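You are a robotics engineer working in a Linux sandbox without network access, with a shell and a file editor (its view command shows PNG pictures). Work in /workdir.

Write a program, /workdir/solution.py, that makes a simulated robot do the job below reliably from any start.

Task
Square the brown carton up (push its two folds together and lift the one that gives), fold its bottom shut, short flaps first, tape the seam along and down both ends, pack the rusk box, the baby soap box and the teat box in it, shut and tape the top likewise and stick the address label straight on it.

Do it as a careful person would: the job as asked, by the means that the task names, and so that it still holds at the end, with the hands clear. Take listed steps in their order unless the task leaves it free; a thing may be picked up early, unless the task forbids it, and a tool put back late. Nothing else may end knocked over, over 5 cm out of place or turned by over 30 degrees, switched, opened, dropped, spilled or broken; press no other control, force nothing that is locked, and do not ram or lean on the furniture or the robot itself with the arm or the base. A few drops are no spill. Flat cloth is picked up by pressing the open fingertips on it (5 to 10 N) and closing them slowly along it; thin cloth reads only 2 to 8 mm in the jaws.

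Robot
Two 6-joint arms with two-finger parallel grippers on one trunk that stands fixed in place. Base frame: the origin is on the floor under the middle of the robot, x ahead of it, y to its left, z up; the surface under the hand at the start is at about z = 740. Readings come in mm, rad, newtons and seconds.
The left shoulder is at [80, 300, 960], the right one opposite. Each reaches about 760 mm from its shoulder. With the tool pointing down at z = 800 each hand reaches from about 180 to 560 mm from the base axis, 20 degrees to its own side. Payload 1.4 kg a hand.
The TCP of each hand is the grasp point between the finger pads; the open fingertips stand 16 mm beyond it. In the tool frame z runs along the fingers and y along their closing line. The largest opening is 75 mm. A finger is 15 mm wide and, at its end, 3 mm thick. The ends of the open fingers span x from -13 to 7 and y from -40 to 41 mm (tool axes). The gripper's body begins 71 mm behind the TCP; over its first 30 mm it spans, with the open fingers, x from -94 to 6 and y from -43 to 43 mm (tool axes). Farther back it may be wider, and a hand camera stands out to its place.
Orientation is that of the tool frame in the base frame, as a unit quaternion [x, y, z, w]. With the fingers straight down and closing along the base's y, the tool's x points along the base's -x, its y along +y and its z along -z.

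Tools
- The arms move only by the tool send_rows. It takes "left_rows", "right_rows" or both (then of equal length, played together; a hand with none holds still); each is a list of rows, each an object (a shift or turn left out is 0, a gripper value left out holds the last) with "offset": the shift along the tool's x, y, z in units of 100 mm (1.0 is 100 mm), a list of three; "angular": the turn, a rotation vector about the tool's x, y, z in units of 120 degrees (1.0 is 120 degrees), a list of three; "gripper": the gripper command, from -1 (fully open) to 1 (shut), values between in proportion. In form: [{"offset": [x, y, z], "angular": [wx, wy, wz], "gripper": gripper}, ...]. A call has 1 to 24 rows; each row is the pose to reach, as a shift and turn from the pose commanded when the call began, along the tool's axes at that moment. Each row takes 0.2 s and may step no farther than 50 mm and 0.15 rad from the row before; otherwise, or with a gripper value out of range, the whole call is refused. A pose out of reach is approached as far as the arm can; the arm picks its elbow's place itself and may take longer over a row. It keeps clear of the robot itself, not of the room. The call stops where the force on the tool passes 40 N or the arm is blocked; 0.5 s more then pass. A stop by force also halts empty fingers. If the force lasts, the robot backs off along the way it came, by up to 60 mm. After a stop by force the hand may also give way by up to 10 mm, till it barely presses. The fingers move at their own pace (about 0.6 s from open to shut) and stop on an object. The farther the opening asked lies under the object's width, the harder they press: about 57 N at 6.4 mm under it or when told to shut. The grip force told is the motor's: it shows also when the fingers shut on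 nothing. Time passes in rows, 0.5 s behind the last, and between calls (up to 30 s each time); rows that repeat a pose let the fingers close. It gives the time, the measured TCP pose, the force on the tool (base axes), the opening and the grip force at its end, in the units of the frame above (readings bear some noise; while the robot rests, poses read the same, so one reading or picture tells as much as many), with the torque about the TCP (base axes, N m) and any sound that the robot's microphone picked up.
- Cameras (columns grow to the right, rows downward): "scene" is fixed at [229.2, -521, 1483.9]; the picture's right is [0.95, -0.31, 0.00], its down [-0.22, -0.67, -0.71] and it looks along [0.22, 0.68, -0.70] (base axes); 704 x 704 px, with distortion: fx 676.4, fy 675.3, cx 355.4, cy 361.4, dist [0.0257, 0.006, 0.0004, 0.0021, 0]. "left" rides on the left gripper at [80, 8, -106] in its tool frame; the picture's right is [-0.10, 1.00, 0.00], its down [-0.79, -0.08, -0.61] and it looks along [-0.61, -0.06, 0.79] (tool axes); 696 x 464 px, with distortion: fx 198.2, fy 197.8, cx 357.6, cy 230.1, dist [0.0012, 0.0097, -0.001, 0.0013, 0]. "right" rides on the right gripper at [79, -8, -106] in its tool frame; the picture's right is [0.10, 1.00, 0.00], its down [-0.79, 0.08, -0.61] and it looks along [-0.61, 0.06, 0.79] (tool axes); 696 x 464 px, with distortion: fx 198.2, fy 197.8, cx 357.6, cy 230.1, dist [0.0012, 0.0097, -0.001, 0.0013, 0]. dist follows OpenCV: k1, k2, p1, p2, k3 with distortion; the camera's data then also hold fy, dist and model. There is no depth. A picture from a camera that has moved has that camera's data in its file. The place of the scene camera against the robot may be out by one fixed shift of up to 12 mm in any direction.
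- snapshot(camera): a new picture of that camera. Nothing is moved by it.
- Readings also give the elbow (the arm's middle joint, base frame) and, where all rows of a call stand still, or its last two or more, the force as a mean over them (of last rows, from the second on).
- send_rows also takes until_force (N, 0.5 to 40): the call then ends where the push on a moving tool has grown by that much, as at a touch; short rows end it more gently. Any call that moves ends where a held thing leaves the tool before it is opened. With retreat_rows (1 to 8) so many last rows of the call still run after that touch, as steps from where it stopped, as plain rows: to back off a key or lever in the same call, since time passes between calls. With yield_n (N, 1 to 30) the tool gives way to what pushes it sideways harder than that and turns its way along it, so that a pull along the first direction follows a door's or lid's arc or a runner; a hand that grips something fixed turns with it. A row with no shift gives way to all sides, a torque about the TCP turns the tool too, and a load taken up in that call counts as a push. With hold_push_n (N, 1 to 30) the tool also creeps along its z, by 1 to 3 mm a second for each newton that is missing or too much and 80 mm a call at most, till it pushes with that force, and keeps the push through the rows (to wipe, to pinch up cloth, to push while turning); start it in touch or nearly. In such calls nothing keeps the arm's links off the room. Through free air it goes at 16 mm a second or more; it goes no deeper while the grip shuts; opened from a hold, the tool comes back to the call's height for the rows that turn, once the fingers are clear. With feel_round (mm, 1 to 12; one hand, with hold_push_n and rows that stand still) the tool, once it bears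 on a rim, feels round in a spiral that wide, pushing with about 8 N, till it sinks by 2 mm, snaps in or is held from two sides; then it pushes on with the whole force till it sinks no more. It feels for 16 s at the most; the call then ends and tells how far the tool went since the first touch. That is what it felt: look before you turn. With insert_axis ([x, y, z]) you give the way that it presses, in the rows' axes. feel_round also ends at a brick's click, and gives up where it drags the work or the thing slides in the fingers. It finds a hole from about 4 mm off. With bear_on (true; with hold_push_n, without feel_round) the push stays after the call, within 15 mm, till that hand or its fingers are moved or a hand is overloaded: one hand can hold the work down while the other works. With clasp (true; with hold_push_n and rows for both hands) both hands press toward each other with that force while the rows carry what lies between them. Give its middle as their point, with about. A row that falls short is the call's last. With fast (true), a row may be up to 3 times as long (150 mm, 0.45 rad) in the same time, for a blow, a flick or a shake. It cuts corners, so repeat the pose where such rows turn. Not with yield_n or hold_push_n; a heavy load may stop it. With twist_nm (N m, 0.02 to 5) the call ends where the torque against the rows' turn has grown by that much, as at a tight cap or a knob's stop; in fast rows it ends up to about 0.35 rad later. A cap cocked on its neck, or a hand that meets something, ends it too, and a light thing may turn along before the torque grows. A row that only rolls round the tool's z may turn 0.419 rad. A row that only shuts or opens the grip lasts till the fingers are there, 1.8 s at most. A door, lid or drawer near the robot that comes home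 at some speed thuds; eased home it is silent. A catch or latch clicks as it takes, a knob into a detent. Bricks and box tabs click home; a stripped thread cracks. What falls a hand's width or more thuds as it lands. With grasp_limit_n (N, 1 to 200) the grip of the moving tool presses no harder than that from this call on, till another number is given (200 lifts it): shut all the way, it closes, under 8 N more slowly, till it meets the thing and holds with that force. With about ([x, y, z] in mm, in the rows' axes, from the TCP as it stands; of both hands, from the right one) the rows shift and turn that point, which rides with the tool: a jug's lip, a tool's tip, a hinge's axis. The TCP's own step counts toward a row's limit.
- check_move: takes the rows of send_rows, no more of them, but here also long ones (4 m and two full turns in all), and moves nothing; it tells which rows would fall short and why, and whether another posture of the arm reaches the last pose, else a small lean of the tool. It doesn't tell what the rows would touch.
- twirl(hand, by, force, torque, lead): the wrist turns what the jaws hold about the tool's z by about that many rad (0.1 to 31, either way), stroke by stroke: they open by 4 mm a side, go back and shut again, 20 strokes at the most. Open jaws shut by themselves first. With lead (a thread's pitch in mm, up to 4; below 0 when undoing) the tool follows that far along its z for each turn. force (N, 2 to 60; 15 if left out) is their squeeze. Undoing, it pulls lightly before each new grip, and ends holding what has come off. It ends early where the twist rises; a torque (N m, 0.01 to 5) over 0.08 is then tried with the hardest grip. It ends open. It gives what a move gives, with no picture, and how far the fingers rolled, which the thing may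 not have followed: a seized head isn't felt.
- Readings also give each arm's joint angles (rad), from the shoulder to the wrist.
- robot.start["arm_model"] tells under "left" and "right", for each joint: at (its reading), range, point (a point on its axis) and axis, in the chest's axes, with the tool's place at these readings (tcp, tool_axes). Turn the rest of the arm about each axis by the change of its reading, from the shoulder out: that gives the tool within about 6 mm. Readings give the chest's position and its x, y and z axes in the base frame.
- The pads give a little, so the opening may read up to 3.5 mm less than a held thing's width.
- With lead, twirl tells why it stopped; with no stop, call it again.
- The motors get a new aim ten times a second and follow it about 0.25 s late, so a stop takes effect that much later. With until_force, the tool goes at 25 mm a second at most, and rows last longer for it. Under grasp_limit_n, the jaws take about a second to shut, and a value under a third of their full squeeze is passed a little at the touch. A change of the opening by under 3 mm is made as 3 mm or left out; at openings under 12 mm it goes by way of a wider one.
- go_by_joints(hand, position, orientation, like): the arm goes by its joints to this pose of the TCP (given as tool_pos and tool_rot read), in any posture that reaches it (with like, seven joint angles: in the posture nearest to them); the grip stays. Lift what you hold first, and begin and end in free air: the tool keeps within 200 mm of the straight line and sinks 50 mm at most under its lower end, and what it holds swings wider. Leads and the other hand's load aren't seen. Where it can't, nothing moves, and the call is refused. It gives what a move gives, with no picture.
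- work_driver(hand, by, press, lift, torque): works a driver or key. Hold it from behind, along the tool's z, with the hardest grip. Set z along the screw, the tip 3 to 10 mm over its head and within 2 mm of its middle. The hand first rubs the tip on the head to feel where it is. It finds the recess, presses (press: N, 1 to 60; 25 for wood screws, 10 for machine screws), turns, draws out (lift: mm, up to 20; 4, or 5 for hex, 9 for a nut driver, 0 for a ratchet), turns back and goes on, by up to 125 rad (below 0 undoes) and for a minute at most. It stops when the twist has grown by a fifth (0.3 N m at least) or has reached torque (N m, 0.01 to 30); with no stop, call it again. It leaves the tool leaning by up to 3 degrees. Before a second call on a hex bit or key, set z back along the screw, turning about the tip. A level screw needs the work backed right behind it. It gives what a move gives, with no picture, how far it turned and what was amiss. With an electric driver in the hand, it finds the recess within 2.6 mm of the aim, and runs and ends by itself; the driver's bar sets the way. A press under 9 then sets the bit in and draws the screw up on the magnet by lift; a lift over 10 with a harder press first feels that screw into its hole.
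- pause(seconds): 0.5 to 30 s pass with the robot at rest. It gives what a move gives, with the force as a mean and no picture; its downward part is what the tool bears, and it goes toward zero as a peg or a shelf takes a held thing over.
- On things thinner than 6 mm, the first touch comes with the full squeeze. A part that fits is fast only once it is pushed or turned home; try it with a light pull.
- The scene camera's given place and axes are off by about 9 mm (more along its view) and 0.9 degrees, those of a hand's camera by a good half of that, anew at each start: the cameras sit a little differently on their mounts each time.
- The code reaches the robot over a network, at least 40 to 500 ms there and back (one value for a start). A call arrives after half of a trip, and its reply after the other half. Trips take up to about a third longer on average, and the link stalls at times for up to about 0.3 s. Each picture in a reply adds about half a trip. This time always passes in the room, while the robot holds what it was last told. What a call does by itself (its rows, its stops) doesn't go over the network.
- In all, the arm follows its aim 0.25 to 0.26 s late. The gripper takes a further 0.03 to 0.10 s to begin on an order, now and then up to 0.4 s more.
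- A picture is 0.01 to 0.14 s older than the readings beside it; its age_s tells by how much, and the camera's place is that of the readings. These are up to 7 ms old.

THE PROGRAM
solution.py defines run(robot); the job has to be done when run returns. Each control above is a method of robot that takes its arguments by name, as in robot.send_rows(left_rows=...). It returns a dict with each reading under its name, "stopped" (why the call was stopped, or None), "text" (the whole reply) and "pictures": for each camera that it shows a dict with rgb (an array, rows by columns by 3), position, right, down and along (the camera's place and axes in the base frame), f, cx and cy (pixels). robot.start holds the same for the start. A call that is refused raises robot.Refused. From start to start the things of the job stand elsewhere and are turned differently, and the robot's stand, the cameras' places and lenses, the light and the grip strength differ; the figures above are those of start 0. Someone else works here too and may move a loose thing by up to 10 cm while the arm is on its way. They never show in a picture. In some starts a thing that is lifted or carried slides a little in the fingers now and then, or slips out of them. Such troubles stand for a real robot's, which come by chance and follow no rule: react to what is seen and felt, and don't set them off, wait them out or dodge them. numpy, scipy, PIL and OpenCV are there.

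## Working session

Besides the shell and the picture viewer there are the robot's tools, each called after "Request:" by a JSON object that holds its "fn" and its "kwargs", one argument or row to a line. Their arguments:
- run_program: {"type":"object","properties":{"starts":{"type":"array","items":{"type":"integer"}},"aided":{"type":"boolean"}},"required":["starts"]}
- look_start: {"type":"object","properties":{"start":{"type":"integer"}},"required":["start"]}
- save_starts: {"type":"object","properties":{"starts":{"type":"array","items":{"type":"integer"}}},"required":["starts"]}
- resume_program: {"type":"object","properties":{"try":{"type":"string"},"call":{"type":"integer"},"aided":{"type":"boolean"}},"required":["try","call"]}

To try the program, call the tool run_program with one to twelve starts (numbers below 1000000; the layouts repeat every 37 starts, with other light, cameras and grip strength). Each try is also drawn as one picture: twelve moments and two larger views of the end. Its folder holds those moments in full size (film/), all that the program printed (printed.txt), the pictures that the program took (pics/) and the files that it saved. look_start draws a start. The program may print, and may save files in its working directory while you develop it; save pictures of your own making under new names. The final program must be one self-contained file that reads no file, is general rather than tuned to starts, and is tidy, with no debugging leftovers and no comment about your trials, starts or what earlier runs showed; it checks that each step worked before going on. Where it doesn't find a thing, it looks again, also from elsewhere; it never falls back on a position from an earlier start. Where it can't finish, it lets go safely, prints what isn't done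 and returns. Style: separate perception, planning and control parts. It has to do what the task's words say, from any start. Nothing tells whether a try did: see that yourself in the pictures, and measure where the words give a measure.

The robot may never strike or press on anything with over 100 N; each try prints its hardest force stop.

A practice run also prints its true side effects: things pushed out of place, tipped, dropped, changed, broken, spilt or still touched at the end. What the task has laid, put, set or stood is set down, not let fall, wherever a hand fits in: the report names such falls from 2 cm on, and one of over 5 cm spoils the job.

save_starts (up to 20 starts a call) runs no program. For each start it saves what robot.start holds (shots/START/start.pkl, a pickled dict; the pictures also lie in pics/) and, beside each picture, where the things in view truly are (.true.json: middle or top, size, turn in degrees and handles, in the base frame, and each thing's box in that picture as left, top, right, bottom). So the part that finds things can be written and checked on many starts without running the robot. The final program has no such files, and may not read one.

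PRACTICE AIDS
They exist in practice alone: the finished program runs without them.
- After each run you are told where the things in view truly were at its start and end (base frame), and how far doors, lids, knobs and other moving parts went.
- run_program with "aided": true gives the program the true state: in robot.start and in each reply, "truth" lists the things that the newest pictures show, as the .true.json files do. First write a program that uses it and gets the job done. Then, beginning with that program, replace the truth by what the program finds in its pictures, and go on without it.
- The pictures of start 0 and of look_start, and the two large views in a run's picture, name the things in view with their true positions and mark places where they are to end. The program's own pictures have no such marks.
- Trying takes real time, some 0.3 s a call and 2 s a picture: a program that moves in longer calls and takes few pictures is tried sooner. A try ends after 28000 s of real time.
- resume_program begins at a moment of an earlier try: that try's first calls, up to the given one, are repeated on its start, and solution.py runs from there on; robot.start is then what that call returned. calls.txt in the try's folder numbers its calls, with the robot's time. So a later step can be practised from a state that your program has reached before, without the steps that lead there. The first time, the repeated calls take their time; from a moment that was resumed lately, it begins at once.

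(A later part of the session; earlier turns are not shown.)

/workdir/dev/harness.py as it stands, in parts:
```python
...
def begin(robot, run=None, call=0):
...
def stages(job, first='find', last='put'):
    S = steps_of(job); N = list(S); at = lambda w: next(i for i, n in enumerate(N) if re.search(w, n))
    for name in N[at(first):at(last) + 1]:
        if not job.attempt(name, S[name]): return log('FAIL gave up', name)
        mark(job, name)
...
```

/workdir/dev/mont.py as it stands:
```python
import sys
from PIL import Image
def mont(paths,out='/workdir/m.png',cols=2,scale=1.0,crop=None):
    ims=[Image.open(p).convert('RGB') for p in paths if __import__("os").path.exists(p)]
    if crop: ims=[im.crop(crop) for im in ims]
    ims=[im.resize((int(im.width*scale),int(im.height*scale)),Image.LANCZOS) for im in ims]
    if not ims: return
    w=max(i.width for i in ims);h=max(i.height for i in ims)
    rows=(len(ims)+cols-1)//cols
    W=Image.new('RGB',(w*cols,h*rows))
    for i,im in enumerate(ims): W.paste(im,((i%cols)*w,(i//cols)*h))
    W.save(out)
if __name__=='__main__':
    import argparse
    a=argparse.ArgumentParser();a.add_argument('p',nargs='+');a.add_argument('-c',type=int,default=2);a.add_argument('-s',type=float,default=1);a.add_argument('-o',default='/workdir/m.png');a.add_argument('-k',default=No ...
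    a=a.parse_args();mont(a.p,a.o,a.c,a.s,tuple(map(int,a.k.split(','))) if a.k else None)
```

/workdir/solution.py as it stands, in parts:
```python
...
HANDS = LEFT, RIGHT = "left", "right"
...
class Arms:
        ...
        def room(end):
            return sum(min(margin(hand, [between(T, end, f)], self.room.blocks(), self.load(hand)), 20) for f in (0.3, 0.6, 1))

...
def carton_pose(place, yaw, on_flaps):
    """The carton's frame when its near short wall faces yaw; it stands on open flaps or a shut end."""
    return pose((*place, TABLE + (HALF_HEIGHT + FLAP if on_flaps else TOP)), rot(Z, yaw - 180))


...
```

```bash
cd /workdir && python3 dev/mont.py runs/154_start657120/v/{234,236,239,241,247,249}.png runs/154_start6/v/{228,243}.png -c 3 -s .62; sed -n '/^class Eyes/,/^# -------/p' dev/final_v8.py | head -235
```

```text
class Eyes:
    """Finds things with the hand cameras.  One Kalman filter holds the doubt about them and about both arms."""

    def __init__(self, arms):
        self.arms, self.room = arms, arms.room
        sizes = {LEFT: 15, RIGHT: 15, "carton": 11, **dict.fromkeys(TINTS, 6)}
        self.slots = dict(zip(sizes, np.split(np.arange(sum(sizes.values())), np.cumsum([*sizes.values()]))))
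        self.doubt = np.zeros((sum(sizes.values()),) * 2)

    def distrust(self, name, spread):
        slot = self.slots[name]
        self.doubt[slot], self.doubt[:, slot] = 0, 0
        self.doubt[slot[:len(spread)], slot[:len(spread)]] = np.square(spread)

    def view(self, hand, target):
        arms = self.arms
        picture, parts = arms.picture(hand), []
        for h in HANDS:
            balls = hand_balls(arms.opening[h])
            balls[:, 3] = np.maximum(balls[:, 3], 5 - 0.11 * balls[:, 2])
            parts.append(arm_balls(h, joints(h, arms.read[h]), balls[balls[:, 0] < 8] if h == hand else balls))
        return View(picture, arms.calibration[hand], arms.reading[hand], [np.hstack(part) for part in zip(*parts)], target)

    def pose_of(self, name):
        return self.room.carton.pose if name == "carton" else self.room.things[name][0]

    def shape(self, name):
        return carton_shape(self.room.carton) if name == "carton" else rigid_shape(name, self.pose_of(name))

    def extent(self, name):
        """Points spread over a thing."""
        points = self.shape(name)(np.zeros(11))[0].reshape(-1, 3)
        return points[np.unique(np.rint(points / 30), axis=0, return_index=True)[1]]

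    def screens(self, name):
        """The blocks that may hide a thing."""
        others = [other for other in (*GOODS, "gun", "feeder", "stand") if other != {"label": "feeder"}.get(name, name)]
        carton = self.room.carton.panels() if self.room.carton and name != "carton" else []
        return carton + [self.room.things[other] for other in others if other in self.room.things]

    def places(self, view, name, span, turn):
        """Changes that take a thing to where the picture seems to show it."""
        if name == "gun":
            top, outline = raised(self.pose_of(name), 18), GUN_BLUE
        else:
            corners = self.shape(name)(np.zeros(11))[0].reshape(-1, 3)
            corners = corners[corners[:, 2] > corners[:, 2].max() - 12]
            middle, size, yaw = cv2.minAreaRect(corners[:, :2].astype(np.float32))
            top, outline = pose((*middle, np.percentile(corners[:, 2], 75)), rot(Z, yaw)), [rectangle(0, *size)]
        turns = np.arange(-turn, turn + 1, 5 if name == "carton" or turn < 10 else 10)
        leaps = likely_places(view, top, outline, TINTS.get(name), self.screens(name), span, turns)
        if name == "carton" and self.room.carton.skew > 80:
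            others = np.array([self.pose_of(other)[:3, 3] for other in TINTS if other in self.room.things])
            return [leap for leap in leaps if Obstacles({name: block(nudged(top, leap), (*size, 200))})(others).min() > 0][:9]
        return leaps[:5]

    def match(self, view, name, span=0, turn=0, scatter=1.0):
        """Fits a thing to a picture, searching so far round its target; tells the quality, the changes and the doubt left."""
        def merit(change, _, quality, leap):
            if name == "carton" and self.room.carton.taped:
                C = nudged(self.pose_of(name), leap[:6] + change[:6])
                quality += sum(worth * tape_cover(view.nudged(change[-6:]), C, *line[1:]) for line, worth in zip(TAPE_LINES, TAPE_WORTH))
            return quality - LEAP_COST * leap.any()

        calibration, slot, shape = self.arms.calibration[view.hand], self.slots[name], self.shape(name)
        view.camera = calibration.camera(view.reading, view.given)
        effect = np.zeros((len(slot) + 6, len(self.doubt)))
        effect[:-6, slot] = np.eye(len(slot))
        effect[-6:, self.slots[view.hand]] = np.transpose([
            10 * change_from(view.camera, calibration.nudged(step).camera(view.reading, view.given)) for step in np.eye(15) / 10])
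        prior = effect @ self.doubt @ effect.T + np.diag(np.r_[np.zeros(len(slot)), CAMERA_NOISE ** 2])
        leaps = [np.pad(leap, (0, len(slot) - 6)) for leap in [np.zeros(6)] + (self.places(view, name, span, turn) if span else [])]
        fits = [(*fit(view, lambda change: shape(leap + change), self.screens(name), prior, scatter), leap) for leap in leaps]
        change, posterior, quality, leap = max(fits, key=lambda found: merit(*found))
        gain = self.doubt @ effect.T @ np.linalg.pinv(prior, 1e-9, hermitian=True)
        changes = gain @ change
        changes[slot] += leap
        return quality - LEAP_COST * leap.any(), changes, self.doubt - gain @ (prior - posterior) @ gain.T

    def sight(self, views, name, span=0, turn=0, scatter=1.0, least=0.0):
        """Searches pictures for a thing, so far round their targets, and learns from the best fit; tells if it was seen."""
        quality, changes, doubt = max((self.match(view, name, span, turn, scatter) for view in views), key=lambda found: found[0])
        if quality < max(GOOD_FIT[name], least):
            return False
        self.doubt = doubt
        for other, slot in self.slots.items():
            if other in HANDS:
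                self.arms.recalibrate(other, self.arms.calibration[other].nudged(changes[slot]))
            elif other == "carton" and self.room.carton:
                vars(self.room.carton).update(vars(self.room.carton.nudged(changes[slot])))
            elif other in self.room.things:
                self.room.place(other, nudged(self.pose_of(other), changes[slot]))
        return True

    def viewpoints(self, hand, points, name, normal):
        """Free and reachable poses from which the hand's camera sees these points well, good and near ones first."""
        def worth(T):
            x, y, z = (app(inv(T), points) - CAMERA_PLACE).T
            eye = app(T, CAMERA_PLACE)
            free = (x < 0.12 * z) & (-x < 0.55 * z + np.minimum(abs(y), 0.5 * z)) & (abs(y) < 1.1 * z)
            return (free * in_sight(eye, points, screens, clearance.other_arm) * (unit(eye - points) @ normal)).mean()

        arms, middle = self.arms, points.mean(0)
        clearance, screens = arms.clearance(hand), self.screens(name)
        least = 190 + 0.7 * np.linalg.norm(points - middle, axis=1).max()
        turns = [aimed(tilt, yaw, roll) for tilt in (6, 20, 34, 48) for yaw in range(-150, 181, 30) for roll in range(-160, 161, 40)]
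        for further in ((0, 80), (-40, 40), (-80, -60, -20)):
            poses = [put(middle, R, CAMERA_PLACE + LINE_OF_SIGHT * (least + more)) for R in turns for more in further]
            poses = [(worth(T), T) for T in poses if is_easy(hand, T) and (clearance(joints(hand, T)) > clearance.wanted).all()]
            enough = max([0.2] + [0.85 * value for value, _ in poses])
            poses = [(stride(hand, T, arms.aim[hand]) / 4000 - value, T) for value, T in poses if value > enough]
            if len(poses) > 1:
                break
        return [T for _, T in sorted(poses, key=lambda rated: rated[0])]

    def views(self, hand, points, name, count, here=False, normal=Z):
        """Pictures of these points: the first from near by, each further one from as different a posture as there is."""
        used, middle = [], middle_of(points)
        if here:
            yield self.view(hand, middle)
        poses = self.viewpoints(hand, points, name, normal)
        for _ in poses[:count]:
            used.append(max(poses, key=lambda T: min([stride(hand, T, U) for U in used], default=0)))
            try:
                self.arms.travel(hand, used[-1], jaws=0)
            except Trouble:
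                if hand in self.arms.held:
                    raise
            yield self.view(hand, middle)

    def find(self, name, hand, spread=LOOSE, here=False):
        """Looks round a thing's last place, from several sides till a picture bears out where it is; tells its pose."""
        for view in self.views(hand, self.extent(name), name, 5, here):
            before = self.pose_of(name)
            self.distrust(name, spread)
            seen = self.sight([view], name, 140, MOST_TURN.get(name, 30))
            self.distrust(name, ())
            if seen and near(before, self.pose_of(name), 22, 0.2):
                return self.pose_of(name)
        raise Trouble(f"the {name} is not to be seen")

    def tell_apart(self, states):
        """Takes the carton to be in that one of these states (pose, skew) which best fits a few pictures."""
        def quality(state):
            carton.pose, carton.skew = state
            return sum(self.match(view, "carton", 160, 40)[0] for view in views)

        carton, views = self.room.carton, list(self.views(LEFT, self.extent("carton"), "carton", 3))
        self.distrust("carton", LYING)
        carton.pose, carton.skew = max(states, key=quality)
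        self.find("carton", LEFT, LYING if abs(carton.skew) > 5 else SHUT)

    def is_in_place(self, name, hand, spread=LOOSE):
        """Tells from one picture, taken where the hand is, whether a thing is still where it was found."""
        self.distrust(name, spread)
        quality, changes, _ = self.match(self.view(hand, middle_of(self.extent(name))), name, 120, 5)
        self.distrust(name, ())
        return quality > GOOD_FIT[name] and np.linalg.norm(changes[self.slots[name]][:2]) < 10

    def looks_white(self, name, hand):
        """Tells from one picture, taken where the hand is, whether a label's place is lighter than its surroundings."""
        view = self.view(hand, self.pose_of(name)[:3, 3])
        points = app(self.pose_of(name), LATTICE * SIZES[name] / 3)
        return np.median(view.sample(view.tone, view.pixels(points[None]))) > np.median(view.tone) - 0.05

    def gun_hub(self):
        """The pixels that the blue hub of the held tape gun fills in the right hand's camera."""
        hub = app(self.arms.read[RIGHT] @ inv(self.arms.held[RIGHT].grip), GUN_HUB)
        view = self.view(RIGHT, hub)
        patches = cv2.connectedComponents((view.tone @ ORANGE < 0.05).astype(np.uint8))[1]
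        column, row = view.pixels(hub).astype(int)
        return patches == patches[row, column]

    def sees_tape(self, hand, line, normal):
        """Tells if tape covers a line on the carton; less is asked of the ends, which are seen only at a slant."""
        C, enough = self.room.carton.pose, 0.9 if normal[2] else 0.8
        for view in self.views(hand, app(C, tape_probes(line, normal)).reshape(-1, 3), None, 3, normal=C[:3, :3] @ unit(normal + Z)):
            if tape_cover(view, C, line, normal, self.screens(None)) > enough:
                return True
        return False

    def discover(self, views, name):
        """Searches pictures for a thing whose place is not yet known; the flat carton lies along the table, as the label does."""
        if name == "carton" and "label" not in self.room.things:
            return False
        self.room.lay_out(name, pose(OUT_OF_SIGHT, self.pose_of("label")[:3, :3] if name == "carton" else np.eye(3)))
        self.distrust(name, ANYWHERE)
        seen = self.sight(views, name, 230, {**MOST_TURN, "label": 60, "carton": 25}[name], 0.06)
        if not seen:
            self.room.take_out(name)
        return seen

    def learn(self, views, names):
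        """Fits known things to pictures, the clearest fits first, since each steadies the calibration for the next.

        A fit that has become much poorer when its turn comes has caught on the wrong edges, and is left out.
        """
        fits = [(self.match(view, name, scatter=1.5)[0], view, name) for view in views for name in names]
        for quality, view, name in sorted(fits, key=lambda found: -found[0]):
            self.sight([view], name, scatter=1.5, least=0.78 * quality)

    def survey(self, count):
        """Finds all things in so many pictures of each part of the table, and calibrates the arms by looking at them."""
        views = []
        for hand in HANDS[::-1]:
            self.distrust(hand, Calibration.SPREAD)
            self.arms.park(hand)
        for hand, out, aside in TABLE_PARTS:
            self.arms.park(OTHER[hand])
            views += self.views(hand, np.vstack([circle((out, aside, TABLE), radius) for radius in (100, 200)]), None, count)
        found = [name for name in THINGS if self.discover(views, name)]
        self.learn(views, found)
        if len(found) < len(THINGS):
            raise Trouble("not found: " + ", ".join(name for name in THINGS if name not in found))
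        self.room.furnish()
        for hand in HANDS[::-1]:
            self.arms.park(OTHER[hand])
            targets = ("carton", 3), ("label" if hand == LEFT else "gun", 2)
            self.learn([view for name, looks in targets for view in self.views(hand, self.extent(name), name, looks)], THINGS)
        for name in THINGS:
            self.distrust(name, ())


# ------------------------------------------- planning: where the hands go
```

View /workdir/m.png

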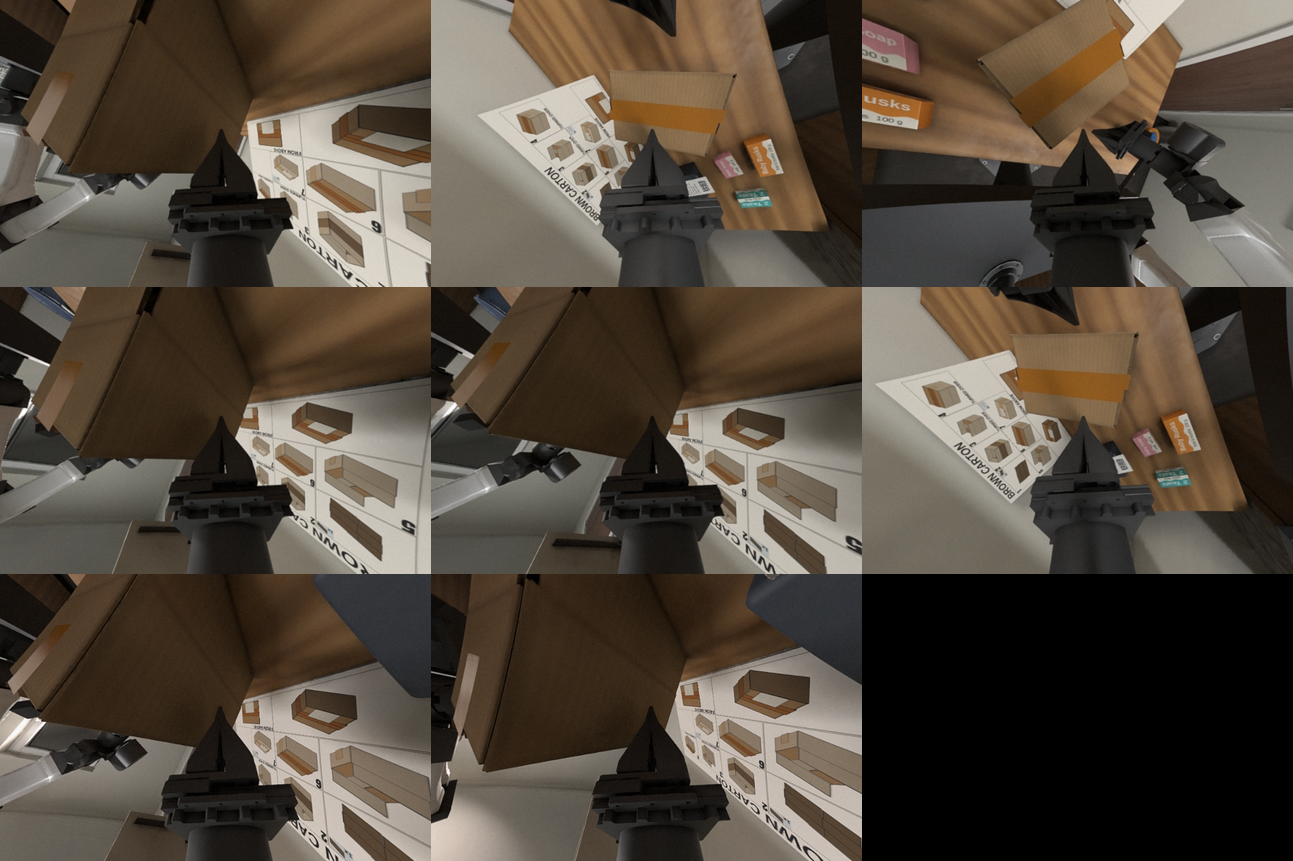

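```bash
cd /workdir && ls runs/154_start657120/state_*; N=$(grep "== tape the bottom" runs/154_start657120/log.txt | sed 's/.*call \([0-9]*\).*/\1/'); cat > trial.py <<EOF
def trial(robot):
    job = begin(robot, '154_start657120', $N); a = job.arms
    a.command, a.aim, a.adrift = dict(a.reading), dict(a.read), set(HANDS)
    job.room.carton.pose = carton_pose((396, -65), 124, True)
    stages(job, "turn the", "turn the")
EOF
cat trial.py; for f in src/[a-h]_*.py dev/harness.py trial.py; do cat $f; echo; echo; done > solution.py
```

```text
runs/154_start657120/state_161.pkl
runs/154_start657120/state_228.pkl
runs/154_start657120/state_299.pkl
runs/154_start657120/state_42.pkl
runs/154_start657120/state_67.pkl
runs/154_start657120/state_79.pkl
runs/154_start657120/state_97.pkl
def trial(robot):
    job = begin(robot, '154_start657120', 228); a = job.arms
    a.command, a.aim, a.adrift = dict(a.reading), dict(a.read), set(HANDS)
    job.room.carton.pose = carton_pose((396, -65), 124, True)
    stages(job, "turn the", "turn the")
```

Request:
{"fn": "resume_program", "kwargs": {
  "try": "153_start657120",
  "call": 229,
  "aided": true
}}

```text
start 657120: the program ran to its end; ended at 543 s after 58 calls; force stops 0; side effects: none; picture: runs/155_start657120/film.png
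truly, at the start (base frame, mm): brown carton middle [386.0, 55.0, 742.0], turned -90.0 degrees; rusk box middle [296.0, 270.0, 760.0], turned -90.0 degrees; brown carton inside top [341.0, 55.0, 818.0], turned -90.0 degrees; baby soap box middle [392.0, 275.0, 756.0], turned -84.0 degrees; teat box middle [370.0, 444.0, 760.0], turned -2.0 degrees; address label middle [520.0, 290.0, 815.0], turned -90.0 degrees; brown carton left bottom flap middle [301.0, 90.0, 748.0], turned to 0.0 degrees (shut 90.0, open 0.0); brown carton front bottom flap middle [297.0, 55.0, 742.0], turned to 0.0 degrees (shut 90.0, open 0.0); brown carton left wall middle [386.0, 90.0, 748.0], turned to 2.0 degrees (shut 90.0, open 0.0); brown carton back bottom flap middle [297.0, -95.0, 751.0], turned to 0.0 degrees (shut 90.0, open 0.0); brown carton back wall middle [386.0, -95.0, 751.0], turned to 178.0 degrees (shut 90.0, open 0.0); brown carton right bottom flap middle [301.0, -130.0, 744.0], turned to -0.0 degrees (shut 90.0, open 0.0); brown carton left top flap middle [471.0, 90.0, 748.0], turned to 0.0 degrees (shut 90.0, open 0.0); brown carton front top flap middle [475.0, 55.0, 742.0], turned to 0.0 degrees (shut 90.0, open 0.0); brown carton right wall middle [386.0, -130.0, 744.0], turned to 2.0 degrees (shut 90.0, open 0.0); label feeder middle [546.0, 290.0, 777.0], turned -90.0 degrees
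truly, at the end (base frame, mm): brown carton middle [370.0, -118.0, 792.0], turned -173.0 degrees; rusk box middle [296.0, 270.0, 760.0], turned -90.0 degrees; brown carton inside top [360.0, -42.0, 748.0], turned -173.0 degrees; baby soap box middle [392.0, 275.0, 756.0], turned -84.0 degrees; teat box middle [370.0, 444.0, 760.0], turned -2.0 degrees; address label middle [520.0, 290.0, 815.0], turned -90.0 degrees; blue tape gun middle [397.0, -449.0, 769.0], turned -95.0 degrees; brown carton back top flap middle [345.0, 33.0, 881.0], turned to 0.7 degrees (shut 90.0, open 0.0); brown carton left top flap middle [468.0, -28.0, 877.0], turned to -0.0 degrees (shut 90.0, open 0.0); brown carton front top flap middle [369.0, -117.0, 881.0], turned to 0.8 degrees (shut 90.0, open 0.0); brown carton right top flap middle [246.0, -55.0, 877.0], turned to 0.4 degrees (shut 90.0, open 0.0); brown carton back wall middle [345.0, 34.0, 792.0], turned to 92.5 degrees (shut 90.0, open 0.0); brown carton left wall middle [468.0, -28.0, 792.0], turned to 87.5 degrees (shut 90.0, open 0.0); brown carton back bottom flap middle [350.0, -4.0, 742.0], turned to 90.2 degrees (shut 90.0, open 0.0); brown carton right wall middle [246.0, -55.0, 792.0], turned to 87.5 degrees (shut 90.0, open 0.0); brown carton left bottom flap middle [431.0, -35.0, 746.0], turned to 89.9 degrees (shut 90.0, open 0.0)
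truly, parts that move: brown carton left bottom flap turns from 90 (shut) to 0 (open) degrees: 0 at the start, -8.7 to 160.7 on the way, 89.9 at the end; brown carton front bottom flap turns from 90 (shut) to 0 (open) degrees: 0 at the start, 0 to 90.3 on the way, 90.2 at the end; brown carton left wall turns from 90 (shut) to 0 (open) degrees: 2 at the start, 2 to 135 on the way, 87.5 at the end; brown carton back bottom flap turns from 90 (shut) to 0 (open) degrees: 0 at the start, -1.3 to 90.3 on the way, 90.2 at the end; brown carton back wall turns from 90 (shut) to 0 (open) degrees: 178 at the start, 45 to 178 on the way, 92.5 at the end; brown carton right bottom flap turns from 90 (shut) to 0 (open) degrees: -0 at the start, -0 to 93.2 on the way, 89.9 at the end; brown carton left top flap turns from 90 (shut) to 0 (open) degrees: 0 at the start, 0 to 0 on the way, -0 at the end; brown carton front top flap turns from 90 (shut) to 0 (open) degrees: 0 at the start, -0.5 to 2.5 on the way, 0.8 at the end
```

```bash
cd /workdir && grep -v "^    " runs/155_start657120/log.txt | cut -c1-130 | head -16; python3 dev/final.py dev/final_v9.py && cp dev/final_v9.py solution.py && rm -rf dev/src_v9 && cp -r src dev/src_v9 && diff dev/final_v8.py solution.py; python3 -m pyflakes solution.py 2>/dev/null; python3 - <<'EOF'
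import random,os
used={int(d.split('start')[1]) for d in os.listdir('/workdir/runs')}|{int(d) for d in os.listdir('/workdir/shots')}
random.seed(); L=[]
while len(L)<10:
    n=random.randrange(1000,1000000)
    if n not in used: L.append(n)
print(L,[n%37 for n in L])
EOF
```

```text
room to turn -8 [396,-65] 124
regain right False [-0.1  0.2  0.1  0.  -0.   0.1]
@231 tumble r cart [30,20,20,11,11,31] [-1,2,0]~2 [2,90,90,90,90]
regain left False [-0.4  0.1 -0.5 -0.1  0.1  0.1]
@235 tumble l cart [24,18,9,10,3,5] [3,-1,0]~3 [2,90,90,90,90]
[466] clasp -3.7 Le[21,6,-9]F[-6,-2,2] Re[-19,-1,-8]F[7,6,-2] bb=90 fb=90 lb=90 lw=88 rb=90 d[-2,0,0] 1.6deg t90
[467] clasp -4.1 Le[24,7,-9]F[-7,-3,1] Re[-21,-1,-8]F[8,8,-2] bb=90 fb=90 lb=90 lw=88 rb=90 d[-1,1,0] 1.6deg t90
[468] clasp -4.3 Le[26,7,-13]F[-8,-1,4] Re[-19,-2,-10]F[8,6,-1] bb=90 fb=90 lb=90 lw=88 rb=90 d[-1,2,-3] 0.6deg t90
[469] clasp -4.2 Le[26,9,-11]F[-8,-2,3] Re[-17,-4,-8]F[7,9,-1] bb=90 fb=90 lb=90 lw=88 rb=90 d[0,2,-2] 0.8deg t90
[470] clasp -4.2 Le[25,11,-12]F[-7,-3,5] Re[-15,-6,-8]F[6,8,-1] bb=90 fb=90 lb=90 lw=88 rb=90 d[0,1,-2] 1.0deg t90
[472] clasp -4.2 Le[25,13,-7]F[-6,-8,0] Re[-14,-5,-7]F[6,7,0] bb=90 fb=90 lb=90 lw=88 rb=90 d[-1,3,2] 2.0deg t89
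@247 tumble r cart [37,2,6,5,3,2] [-4,3,0]~2 [2,90,90,90,90]
@250 tumble l cart [25,8,7,6,7,5] [-1,-4,0]~4 [4,90,90,90,90]
[487] clasp -4.2 Le[18,9,-5]F[-5,-4,1] Re[-4,-22,-13]F[7,6,0] bb=90 fb=90 lb=90 lw=88 rb=90 d[-1,0,0] 0.4deg t90
[488] clasp -4.5 Le[21,10,-5]F[-6,-5,1] Re[-5,-25,-14]F[12,8,-3] bb=90 fb=90 lb=90 lw=88 rb=90 d[1,0,0] 0.4deg t90
[489] clasp -4.9 Le[21,11,-7]F[-6,-6,1] Re[-4,-25,-17]F[1,7,3] bb=90 fb=90 lb=90 lw=88 rb=90 d[1,0,-3] 0.4deg t90
unused: []
2348 lines; longest 141
1398a1399,1402
> def way_across(spot, C):
>     return [*(raised(between(C, spot, f), 20) for f in (0, 0.5, 1)), spot]
> 
> 
1606a1611,1614
>     def room_to_turn(self, C):
>         way = [C @ pose(-20 * Y), *self.way_to_packing(C)]
>         return max(margin(RIGHT, [stage @ T for stage in way], self.fixed) for T in wall_touches(C, -Y))
> 
1609,1610c1617
<         way = [C @ pose(-20 * Y), *self.way_to_packing(C)]
<         yield max(margin(RIGHT, [stage @ T for stage in way], self.fixed) for T in wall_touches(C, -Y))
---
>         yield self.room_to_turn(C)
2151c2158
<         """Two quarter turns, by way of the far short wall onto the taped bottom."""
---
>         """Two quarter turns, by way of the far short wall onto the taped bottom, from a place with room for them."""
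2155a2163,2164
>             if self.layout.room_to_turn(carton.pose) < (12 if self.is_retry else 3):
>                 self.tumble(partial(way_across, self.layout.bottom))
[130164, 354076, 928504, 37570, 874050, 939370, 121885, 270565, 672770, 155824] [35, 23, 26, 15, 36, 14, 7, 21, 36, 17]
```

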